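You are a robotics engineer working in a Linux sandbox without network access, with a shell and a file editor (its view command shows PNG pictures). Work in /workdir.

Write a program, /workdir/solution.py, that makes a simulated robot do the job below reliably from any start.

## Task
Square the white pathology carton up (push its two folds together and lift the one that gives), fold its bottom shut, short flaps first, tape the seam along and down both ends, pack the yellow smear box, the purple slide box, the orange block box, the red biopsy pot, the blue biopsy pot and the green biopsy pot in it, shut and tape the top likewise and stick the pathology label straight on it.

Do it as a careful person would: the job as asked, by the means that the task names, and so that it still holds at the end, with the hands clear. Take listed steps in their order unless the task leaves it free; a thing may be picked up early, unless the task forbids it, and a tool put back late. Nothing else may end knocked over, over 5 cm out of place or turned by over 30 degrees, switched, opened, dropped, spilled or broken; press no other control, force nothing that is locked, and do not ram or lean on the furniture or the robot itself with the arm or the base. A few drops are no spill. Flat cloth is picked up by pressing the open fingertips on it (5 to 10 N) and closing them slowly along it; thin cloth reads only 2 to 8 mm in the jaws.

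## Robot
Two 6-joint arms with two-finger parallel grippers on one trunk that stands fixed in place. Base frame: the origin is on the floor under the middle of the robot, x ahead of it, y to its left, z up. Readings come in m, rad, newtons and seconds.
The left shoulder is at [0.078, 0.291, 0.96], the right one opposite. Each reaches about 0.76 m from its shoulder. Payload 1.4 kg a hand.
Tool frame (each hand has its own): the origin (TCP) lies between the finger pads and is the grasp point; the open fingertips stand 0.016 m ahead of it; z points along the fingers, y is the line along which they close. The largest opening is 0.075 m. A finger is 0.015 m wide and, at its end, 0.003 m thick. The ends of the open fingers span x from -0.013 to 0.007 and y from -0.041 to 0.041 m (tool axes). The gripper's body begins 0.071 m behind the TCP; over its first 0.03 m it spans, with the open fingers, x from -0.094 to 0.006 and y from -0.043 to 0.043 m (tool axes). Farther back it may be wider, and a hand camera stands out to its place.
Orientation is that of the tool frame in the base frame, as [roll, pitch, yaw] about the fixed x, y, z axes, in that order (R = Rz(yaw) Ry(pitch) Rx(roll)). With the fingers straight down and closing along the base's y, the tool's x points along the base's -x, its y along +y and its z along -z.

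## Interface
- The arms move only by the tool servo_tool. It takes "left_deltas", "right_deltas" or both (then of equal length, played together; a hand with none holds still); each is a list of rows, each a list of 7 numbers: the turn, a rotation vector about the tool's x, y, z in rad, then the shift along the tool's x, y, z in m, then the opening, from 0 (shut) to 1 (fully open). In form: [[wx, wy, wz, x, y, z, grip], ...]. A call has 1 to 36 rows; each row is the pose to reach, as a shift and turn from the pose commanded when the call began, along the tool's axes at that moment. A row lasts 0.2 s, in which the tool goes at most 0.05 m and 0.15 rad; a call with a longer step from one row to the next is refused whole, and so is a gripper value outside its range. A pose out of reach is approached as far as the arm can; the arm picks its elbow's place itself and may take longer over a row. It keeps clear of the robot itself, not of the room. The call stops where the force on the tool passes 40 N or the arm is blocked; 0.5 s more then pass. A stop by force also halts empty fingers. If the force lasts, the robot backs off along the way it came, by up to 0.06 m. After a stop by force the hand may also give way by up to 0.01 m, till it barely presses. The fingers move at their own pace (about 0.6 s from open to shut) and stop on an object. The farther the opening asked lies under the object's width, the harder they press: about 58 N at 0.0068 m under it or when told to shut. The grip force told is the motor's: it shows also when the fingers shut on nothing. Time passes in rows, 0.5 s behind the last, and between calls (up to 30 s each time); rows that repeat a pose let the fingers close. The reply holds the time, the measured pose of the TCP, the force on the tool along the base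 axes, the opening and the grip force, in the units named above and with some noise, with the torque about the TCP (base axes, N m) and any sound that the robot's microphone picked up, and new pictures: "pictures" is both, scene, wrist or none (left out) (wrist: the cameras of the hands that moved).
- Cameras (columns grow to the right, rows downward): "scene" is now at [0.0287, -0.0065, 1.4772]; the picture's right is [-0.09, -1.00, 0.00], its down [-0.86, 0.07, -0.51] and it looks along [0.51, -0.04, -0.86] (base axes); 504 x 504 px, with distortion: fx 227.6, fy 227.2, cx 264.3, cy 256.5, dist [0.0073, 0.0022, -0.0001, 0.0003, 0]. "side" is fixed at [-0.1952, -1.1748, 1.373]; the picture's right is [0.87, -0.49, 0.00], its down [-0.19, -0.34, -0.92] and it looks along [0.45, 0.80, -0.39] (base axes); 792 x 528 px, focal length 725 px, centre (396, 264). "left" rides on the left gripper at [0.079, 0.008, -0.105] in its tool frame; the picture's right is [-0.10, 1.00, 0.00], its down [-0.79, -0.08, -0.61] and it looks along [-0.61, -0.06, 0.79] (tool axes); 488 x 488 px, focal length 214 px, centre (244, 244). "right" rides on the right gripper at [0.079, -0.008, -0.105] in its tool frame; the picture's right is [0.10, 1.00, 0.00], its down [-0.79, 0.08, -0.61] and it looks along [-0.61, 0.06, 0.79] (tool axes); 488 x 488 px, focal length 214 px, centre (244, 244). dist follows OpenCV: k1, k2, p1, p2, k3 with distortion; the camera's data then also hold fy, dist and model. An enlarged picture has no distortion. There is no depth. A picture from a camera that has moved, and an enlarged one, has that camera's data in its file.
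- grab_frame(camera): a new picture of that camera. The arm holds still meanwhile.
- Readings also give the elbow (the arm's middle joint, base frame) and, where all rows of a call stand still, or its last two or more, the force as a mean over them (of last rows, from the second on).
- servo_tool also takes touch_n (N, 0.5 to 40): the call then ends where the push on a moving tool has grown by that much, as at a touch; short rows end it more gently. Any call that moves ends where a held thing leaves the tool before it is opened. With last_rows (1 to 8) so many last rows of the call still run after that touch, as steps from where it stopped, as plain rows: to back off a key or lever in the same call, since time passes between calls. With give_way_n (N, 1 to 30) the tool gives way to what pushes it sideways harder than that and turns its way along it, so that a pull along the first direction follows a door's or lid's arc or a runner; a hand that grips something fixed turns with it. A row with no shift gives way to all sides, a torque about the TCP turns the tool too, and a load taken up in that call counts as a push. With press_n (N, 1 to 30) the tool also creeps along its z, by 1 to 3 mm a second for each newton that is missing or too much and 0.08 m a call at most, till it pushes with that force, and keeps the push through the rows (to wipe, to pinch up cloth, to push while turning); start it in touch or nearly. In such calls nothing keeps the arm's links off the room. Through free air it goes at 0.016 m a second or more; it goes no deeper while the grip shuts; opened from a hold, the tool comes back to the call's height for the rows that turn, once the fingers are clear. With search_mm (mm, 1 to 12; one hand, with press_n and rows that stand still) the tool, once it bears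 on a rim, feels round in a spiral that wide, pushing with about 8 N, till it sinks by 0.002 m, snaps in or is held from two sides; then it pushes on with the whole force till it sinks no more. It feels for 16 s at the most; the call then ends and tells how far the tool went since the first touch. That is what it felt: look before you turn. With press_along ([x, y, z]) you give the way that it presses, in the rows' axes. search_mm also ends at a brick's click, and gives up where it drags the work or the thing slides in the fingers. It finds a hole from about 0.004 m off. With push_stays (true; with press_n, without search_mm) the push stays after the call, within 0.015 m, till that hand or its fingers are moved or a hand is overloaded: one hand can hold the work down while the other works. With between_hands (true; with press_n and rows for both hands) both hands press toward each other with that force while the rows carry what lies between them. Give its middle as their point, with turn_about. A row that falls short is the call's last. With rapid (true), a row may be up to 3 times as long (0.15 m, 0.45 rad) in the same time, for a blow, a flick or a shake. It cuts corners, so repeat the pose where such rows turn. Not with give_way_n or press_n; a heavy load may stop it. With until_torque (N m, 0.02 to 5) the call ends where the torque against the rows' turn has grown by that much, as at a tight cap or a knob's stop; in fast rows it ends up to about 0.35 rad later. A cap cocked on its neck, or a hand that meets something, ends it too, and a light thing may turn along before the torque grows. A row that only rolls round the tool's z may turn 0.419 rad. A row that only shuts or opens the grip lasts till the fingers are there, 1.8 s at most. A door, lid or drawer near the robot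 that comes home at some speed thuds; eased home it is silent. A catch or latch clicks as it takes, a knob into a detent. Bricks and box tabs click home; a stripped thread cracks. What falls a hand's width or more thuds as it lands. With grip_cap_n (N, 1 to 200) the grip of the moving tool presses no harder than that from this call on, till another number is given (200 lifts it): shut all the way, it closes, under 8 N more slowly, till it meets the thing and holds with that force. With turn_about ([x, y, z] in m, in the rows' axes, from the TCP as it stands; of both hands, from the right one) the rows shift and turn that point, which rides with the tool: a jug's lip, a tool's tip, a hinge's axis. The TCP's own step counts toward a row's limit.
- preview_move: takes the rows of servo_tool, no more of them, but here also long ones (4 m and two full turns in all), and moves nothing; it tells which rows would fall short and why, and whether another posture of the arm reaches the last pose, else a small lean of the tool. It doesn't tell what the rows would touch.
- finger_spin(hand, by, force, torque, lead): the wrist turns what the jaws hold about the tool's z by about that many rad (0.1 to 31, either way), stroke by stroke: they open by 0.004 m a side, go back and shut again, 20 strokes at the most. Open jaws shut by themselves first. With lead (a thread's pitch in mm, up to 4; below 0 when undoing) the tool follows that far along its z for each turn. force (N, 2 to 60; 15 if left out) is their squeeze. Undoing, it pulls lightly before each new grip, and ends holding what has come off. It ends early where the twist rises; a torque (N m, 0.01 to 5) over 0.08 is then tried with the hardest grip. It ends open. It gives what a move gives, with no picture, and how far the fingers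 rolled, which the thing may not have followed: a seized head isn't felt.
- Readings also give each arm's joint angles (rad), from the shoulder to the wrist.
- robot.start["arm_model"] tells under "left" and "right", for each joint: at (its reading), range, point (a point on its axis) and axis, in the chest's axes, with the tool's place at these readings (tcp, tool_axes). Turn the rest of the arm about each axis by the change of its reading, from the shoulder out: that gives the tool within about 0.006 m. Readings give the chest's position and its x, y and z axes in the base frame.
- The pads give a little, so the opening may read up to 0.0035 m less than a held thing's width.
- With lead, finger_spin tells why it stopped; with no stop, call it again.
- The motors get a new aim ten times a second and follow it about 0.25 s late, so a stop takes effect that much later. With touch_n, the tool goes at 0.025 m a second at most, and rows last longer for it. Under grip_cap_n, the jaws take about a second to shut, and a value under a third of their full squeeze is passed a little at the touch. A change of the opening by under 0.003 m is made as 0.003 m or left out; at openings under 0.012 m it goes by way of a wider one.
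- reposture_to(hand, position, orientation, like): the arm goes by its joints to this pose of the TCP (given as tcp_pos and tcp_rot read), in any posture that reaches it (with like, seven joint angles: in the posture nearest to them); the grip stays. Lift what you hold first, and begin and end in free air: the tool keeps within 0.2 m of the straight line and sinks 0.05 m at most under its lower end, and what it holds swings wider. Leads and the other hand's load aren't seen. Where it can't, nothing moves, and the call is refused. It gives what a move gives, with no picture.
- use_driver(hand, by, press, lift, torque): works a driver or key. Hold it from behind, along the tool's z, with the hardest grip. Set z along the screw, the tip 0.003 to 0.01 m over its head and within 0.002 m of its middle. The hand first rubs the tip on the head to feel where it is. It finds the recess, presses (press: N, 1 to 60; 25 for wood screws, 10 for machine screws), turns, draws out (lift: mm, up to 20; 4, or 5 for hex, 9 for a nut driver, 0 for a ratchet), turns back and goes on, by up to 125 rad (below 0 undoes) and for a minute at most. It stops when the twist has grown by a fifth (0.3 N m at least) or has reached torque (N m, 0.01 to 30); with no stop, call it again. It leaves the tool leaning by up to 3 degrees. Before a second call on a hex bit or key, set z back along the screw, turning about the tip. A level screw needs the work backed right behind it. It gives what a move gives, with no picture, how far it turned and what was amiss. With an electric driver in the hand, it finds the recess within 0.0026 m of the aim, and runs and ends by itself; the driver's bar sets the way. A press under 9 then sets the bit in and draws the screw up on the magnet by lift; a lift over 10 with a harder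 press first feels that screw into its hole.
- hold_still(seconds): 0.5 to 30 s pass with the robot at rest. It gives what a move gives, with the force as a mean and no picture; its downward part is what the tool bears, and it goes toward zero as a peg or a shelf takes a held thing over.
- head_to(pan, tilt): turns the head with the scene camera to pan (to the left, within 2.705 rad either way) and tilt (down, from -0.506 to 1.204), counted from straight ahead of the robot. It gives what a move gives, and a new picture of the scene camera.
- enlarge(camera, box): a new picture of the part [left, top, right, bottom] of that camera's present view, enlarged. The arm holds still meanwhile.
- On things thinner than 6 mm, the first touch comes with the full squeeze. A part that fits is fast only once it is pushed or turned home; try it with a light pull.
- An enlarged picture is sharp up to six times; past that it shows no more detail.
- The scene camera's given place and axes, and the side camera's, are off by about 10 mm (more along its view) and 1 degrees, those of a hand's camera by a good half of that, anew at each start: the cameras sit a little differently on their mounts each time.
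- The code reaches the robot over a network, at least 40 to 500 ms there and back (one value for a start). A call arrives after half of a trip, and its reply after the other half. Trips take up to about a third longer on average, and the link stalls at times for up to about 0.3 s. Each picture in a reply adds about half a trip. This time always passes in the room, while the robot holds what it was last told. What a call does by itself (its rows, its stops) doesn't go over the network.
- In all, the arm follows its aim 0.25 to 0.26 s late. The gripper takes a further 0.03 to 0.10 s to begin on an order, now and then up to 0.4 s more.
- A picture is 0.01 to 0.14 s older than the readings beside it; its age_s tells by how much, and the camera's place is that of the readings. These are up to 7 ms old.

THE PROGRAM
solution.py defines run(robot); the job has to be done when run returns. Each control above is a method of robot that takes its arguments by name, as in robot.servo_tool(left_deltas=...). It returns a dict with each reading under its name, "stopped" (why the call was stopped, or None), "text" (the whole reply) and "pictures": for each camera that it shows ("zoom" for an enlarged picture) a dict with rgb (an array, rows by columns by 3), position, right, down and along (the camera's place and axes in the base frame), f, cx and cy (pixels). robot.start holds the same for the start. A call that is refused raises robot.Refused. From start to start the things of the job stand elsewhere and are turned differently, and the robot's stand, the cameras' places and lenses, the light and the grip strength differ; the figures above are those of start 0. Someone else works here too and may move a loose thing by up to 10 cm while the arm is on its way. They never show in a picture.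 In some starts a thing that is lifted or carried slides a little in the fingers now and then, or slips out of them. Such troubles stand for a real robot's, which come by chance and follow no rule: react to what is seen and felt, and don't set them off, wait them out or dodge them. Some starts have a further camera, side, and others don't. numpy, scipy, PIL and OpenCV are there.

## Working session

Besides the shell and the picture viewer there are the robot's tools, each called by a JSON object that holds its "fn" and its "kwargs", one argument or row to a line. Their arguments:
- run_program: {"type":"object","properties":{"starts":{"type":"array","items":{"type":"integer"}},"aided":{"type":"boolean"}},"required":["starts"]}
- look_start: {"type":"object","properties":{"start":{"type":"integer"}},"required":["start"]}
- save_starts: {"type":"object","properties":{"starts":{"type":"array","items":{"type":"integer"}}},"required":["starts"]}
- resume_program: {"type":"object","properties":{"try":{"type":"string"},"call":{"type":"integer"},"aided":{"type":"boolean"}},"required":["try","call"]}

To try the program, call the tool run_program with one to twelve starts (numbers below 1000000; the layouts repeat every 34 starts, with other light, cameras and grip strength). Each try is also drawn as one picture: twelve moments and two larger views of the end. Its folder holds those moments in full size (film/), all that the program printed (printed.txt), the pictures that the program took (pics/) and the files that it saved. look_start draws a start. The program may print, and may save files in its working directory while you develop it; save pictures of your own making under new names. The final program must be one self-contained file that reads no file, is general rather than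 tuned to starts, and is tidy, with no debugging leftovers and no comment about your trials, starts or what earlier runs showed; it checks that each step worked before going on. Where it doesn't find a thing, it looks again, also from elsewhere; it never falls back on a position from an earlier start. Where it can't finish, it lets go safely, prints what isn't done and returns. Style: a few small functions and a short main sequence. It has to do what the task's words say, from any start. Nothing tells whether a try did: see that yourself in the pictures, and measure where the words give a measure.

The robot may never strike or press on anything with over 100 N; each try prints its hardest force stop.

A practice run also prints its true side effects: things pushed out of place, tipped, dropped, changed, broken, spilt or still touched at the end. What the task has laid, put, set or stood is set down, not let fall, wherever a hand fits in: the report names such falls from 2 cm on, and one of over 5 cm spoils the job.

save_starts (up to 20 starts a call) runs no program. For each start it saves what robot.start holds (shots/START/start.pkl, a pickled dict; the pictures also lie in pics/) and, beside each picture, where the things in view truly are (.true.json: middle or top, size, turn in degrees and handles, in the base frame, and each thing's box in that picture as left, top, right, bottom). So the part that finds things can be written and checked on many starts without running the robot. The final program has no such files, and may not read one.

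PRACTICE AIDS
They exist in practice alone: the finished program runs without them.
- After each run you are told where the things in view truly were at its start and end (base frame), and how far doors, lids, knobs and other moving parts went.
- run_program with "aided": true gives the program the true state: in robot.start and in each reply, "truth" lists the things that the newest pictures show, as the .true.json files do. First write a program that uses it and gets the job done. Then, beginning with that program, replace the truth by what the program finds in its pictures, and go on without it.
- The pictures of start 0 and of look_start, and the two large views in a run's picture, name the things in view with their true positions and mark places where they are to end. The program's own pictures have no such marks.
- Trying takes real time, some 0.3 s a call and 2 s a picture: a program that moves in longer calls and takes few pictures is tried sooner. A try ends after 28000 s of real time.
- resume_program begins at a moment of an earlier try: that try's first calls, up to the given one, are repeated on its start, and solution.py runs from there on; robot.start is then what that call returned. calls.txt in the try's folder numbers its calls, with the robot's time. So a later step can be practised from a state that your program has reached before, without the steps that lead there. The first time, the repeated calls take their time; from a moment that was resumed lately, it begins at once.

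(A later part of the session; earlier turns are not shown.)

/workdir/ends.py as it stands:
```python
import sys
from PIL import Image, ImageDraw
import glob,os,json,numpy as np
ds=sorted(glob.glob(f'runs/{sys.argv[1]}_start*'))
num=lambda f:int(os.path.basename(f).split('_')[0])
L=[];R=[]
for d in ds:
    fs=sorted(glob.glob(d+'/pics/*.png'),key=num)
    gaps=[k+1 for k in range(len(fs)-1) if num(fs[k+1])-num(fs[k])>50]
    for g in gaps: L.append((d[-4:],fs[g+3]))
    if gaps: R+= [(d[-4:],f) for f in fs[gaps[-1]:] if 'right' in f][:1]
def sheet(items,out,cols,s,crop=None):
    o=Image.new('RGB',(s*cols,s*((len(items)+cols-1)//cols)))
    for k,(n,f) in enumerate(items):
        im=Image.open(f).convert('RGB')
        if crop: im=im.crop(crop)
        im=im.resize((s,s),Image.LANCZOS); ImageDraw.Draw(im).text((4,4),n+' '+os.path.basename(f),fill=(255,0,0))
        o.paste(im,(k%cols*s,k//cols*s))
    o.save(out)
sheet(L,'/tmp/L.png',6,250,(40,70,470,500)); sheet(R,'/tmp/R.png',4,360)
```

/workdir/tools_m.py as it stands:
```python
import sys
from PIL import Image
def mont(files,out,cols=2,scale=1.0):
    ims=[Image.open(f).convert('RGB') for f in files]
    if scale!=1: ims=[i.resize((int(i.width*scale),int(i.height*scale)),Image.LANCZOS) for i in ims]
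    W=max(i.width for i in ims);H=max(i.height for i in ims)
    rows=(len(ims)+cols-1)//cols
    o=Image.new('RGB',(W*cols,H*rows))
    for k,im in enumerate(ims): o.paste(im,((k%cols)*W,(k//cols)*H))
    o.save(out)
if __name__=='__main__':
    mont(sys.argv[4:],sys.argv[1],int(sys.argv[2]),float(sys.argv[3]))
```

```bash
cd /workdir && cmp safe_141.py solution.py && echo same; python ends.py 141; files=""; for d in runs/141_start*; do files="$files $(ls $d/pics/*_zoom.png | sort -t/ -k4 -n | tail -1)"; done; python tools_m.py /tmp/m.png 4 0.75 $files
f2=$(ls runs/141_start1083/pics/*_zoom.png | sort -t/ -k4 -n | awk -F/ '{n=$4+0; if (n>700 && n<850) print}' | tail -20); python tools_m.py /tmp/p.png 5 0.55 $f2; grep -c "dev(" solution.py; grep -n "open(\|pickle\|truth" solution.py
```

```text
same
0
```

View /tmp/L.png

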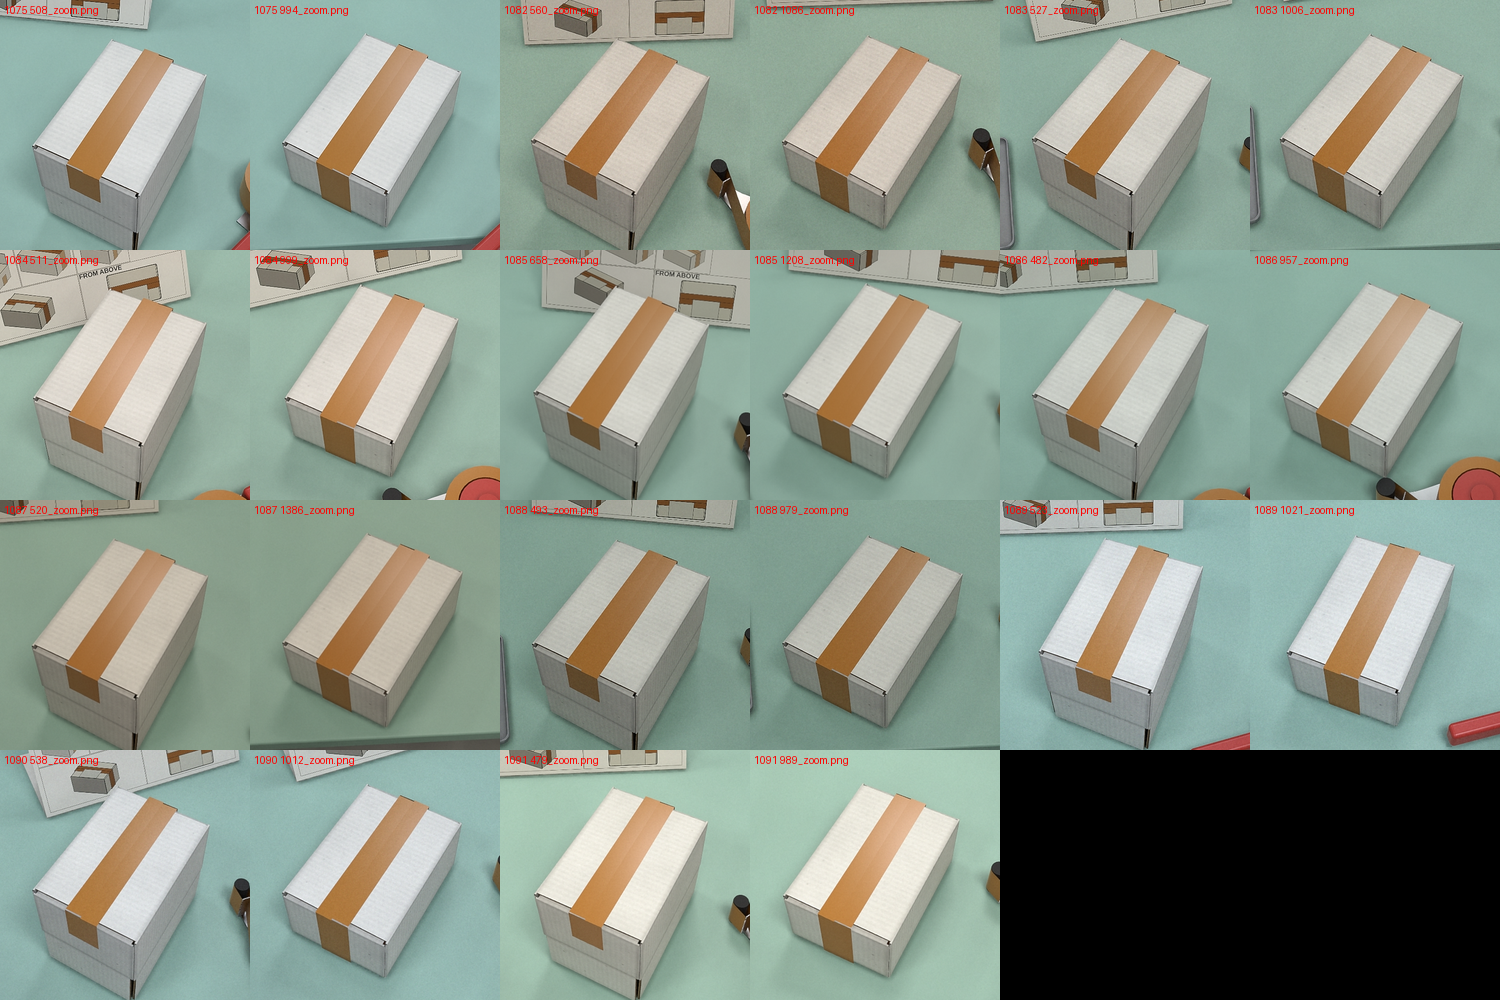

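View /tmp/m.png

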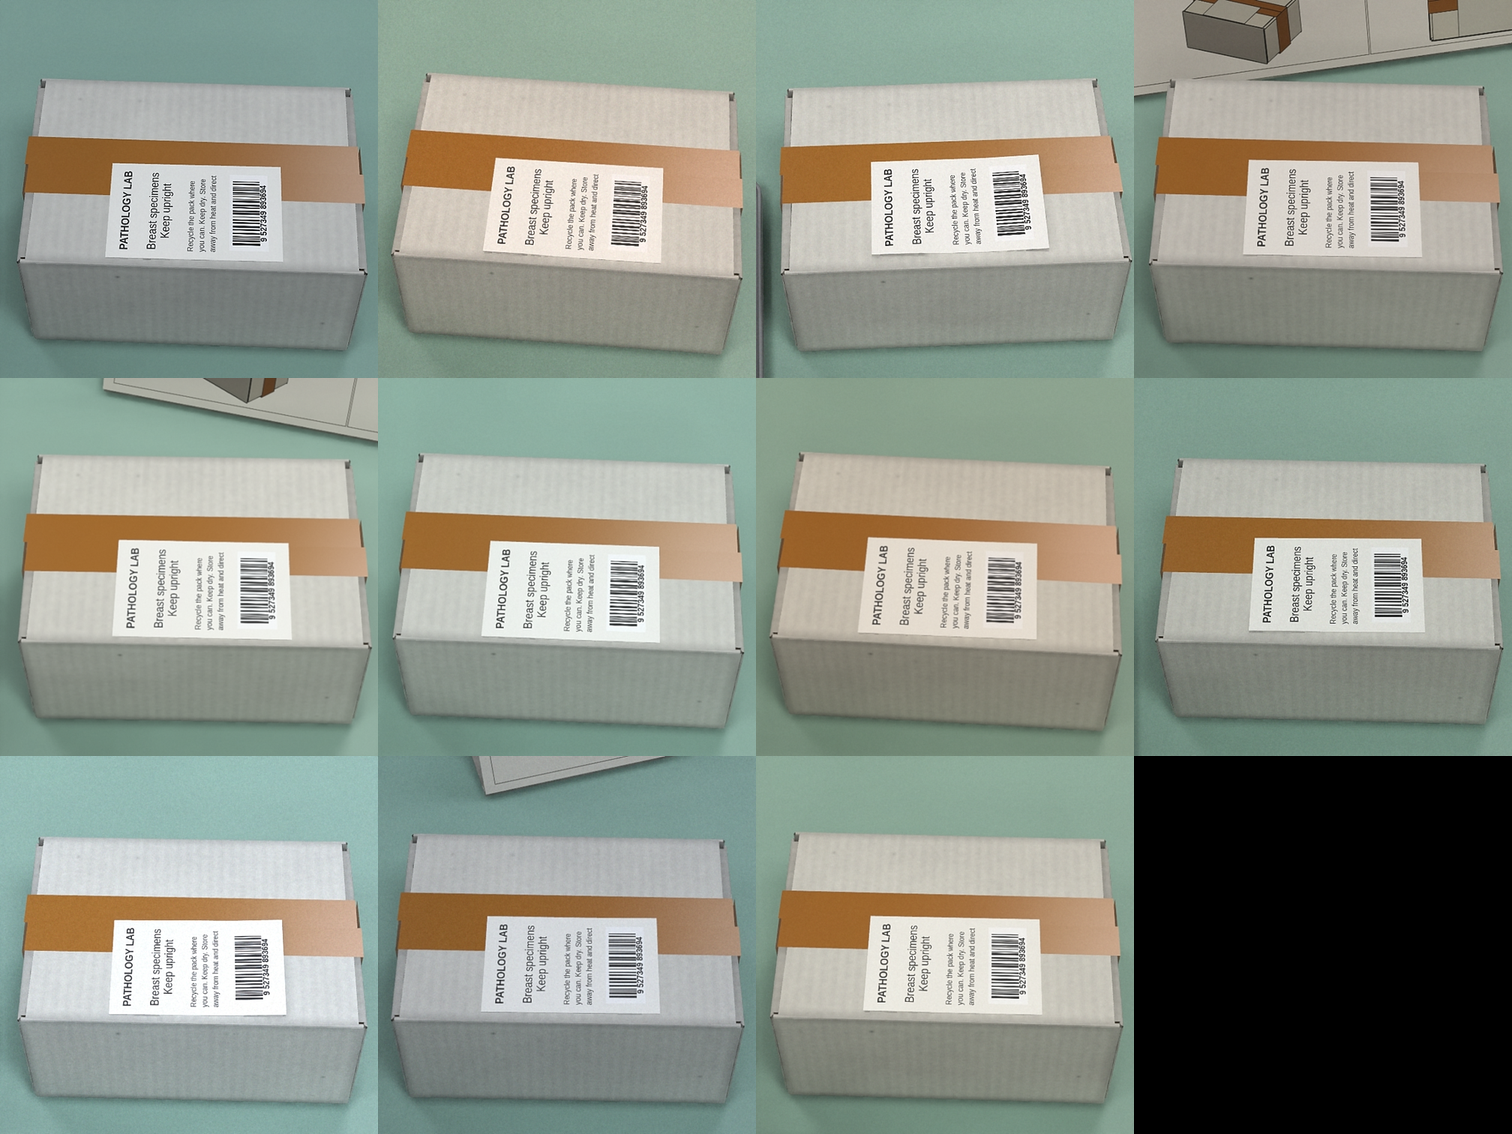

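View /tmp/p.png

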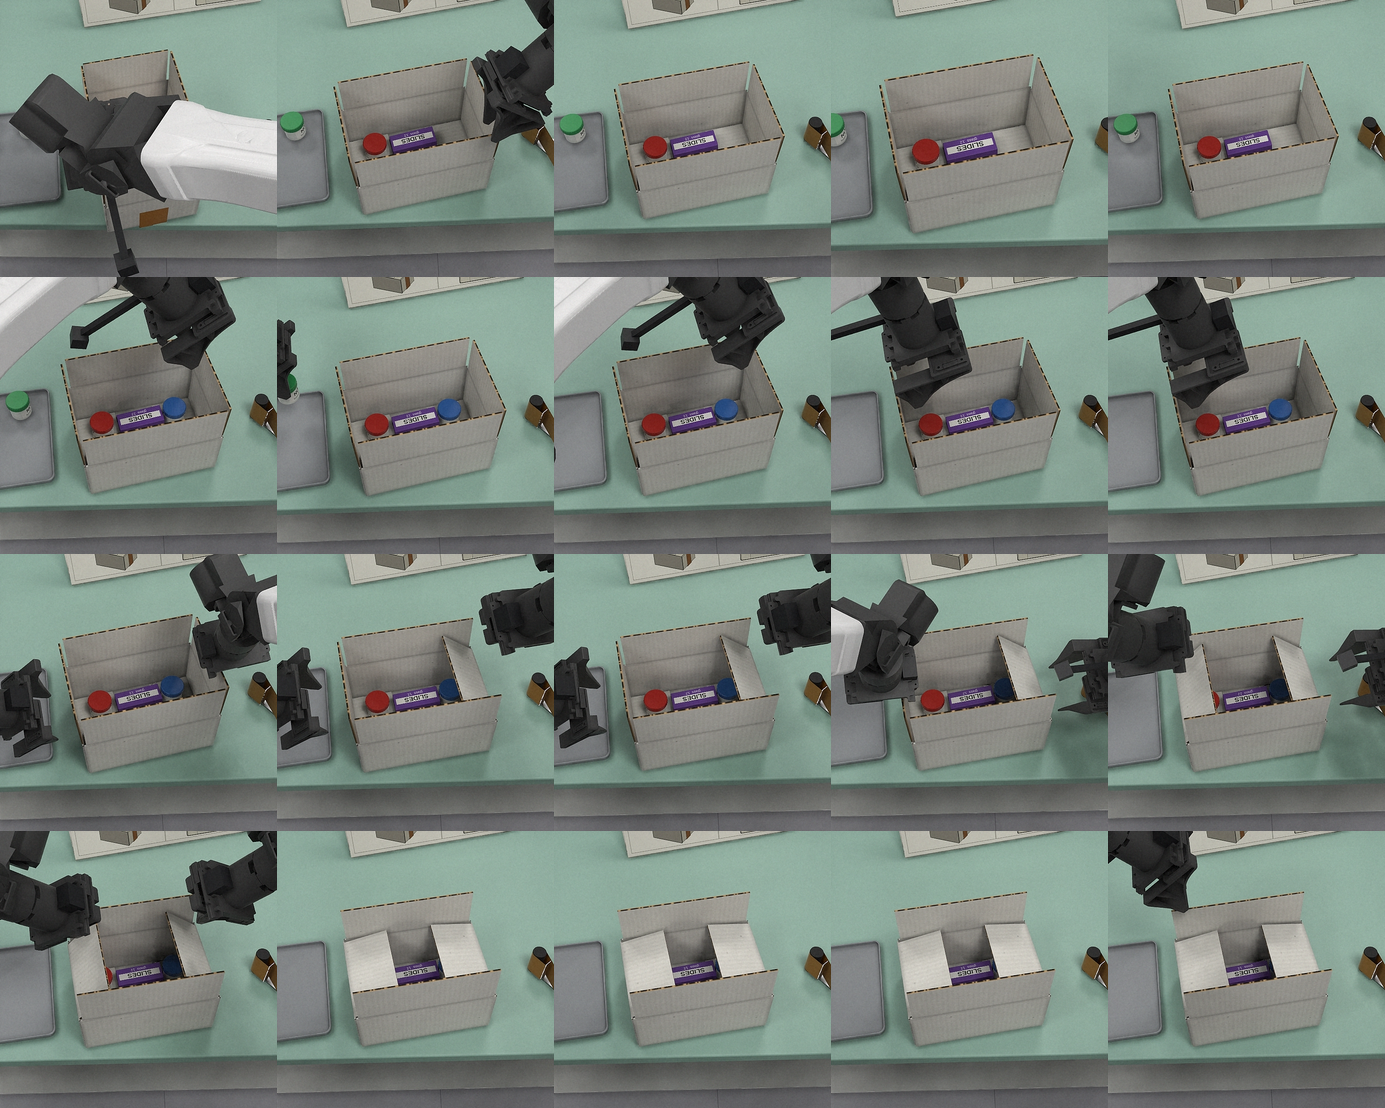

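View /tmp/R.png

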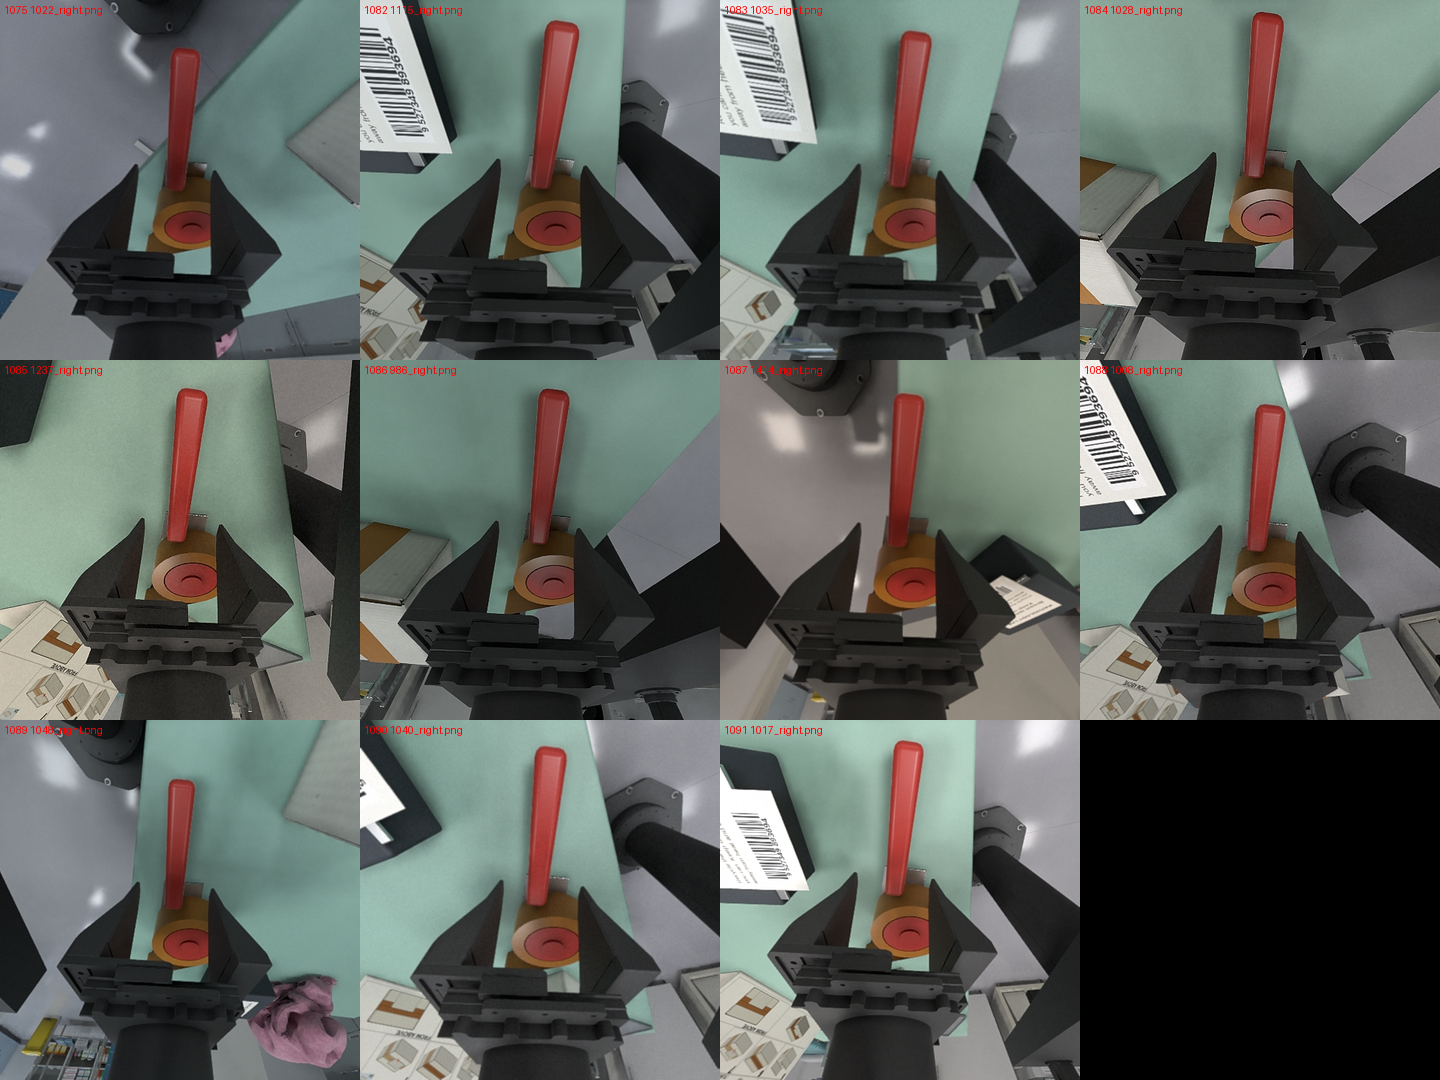

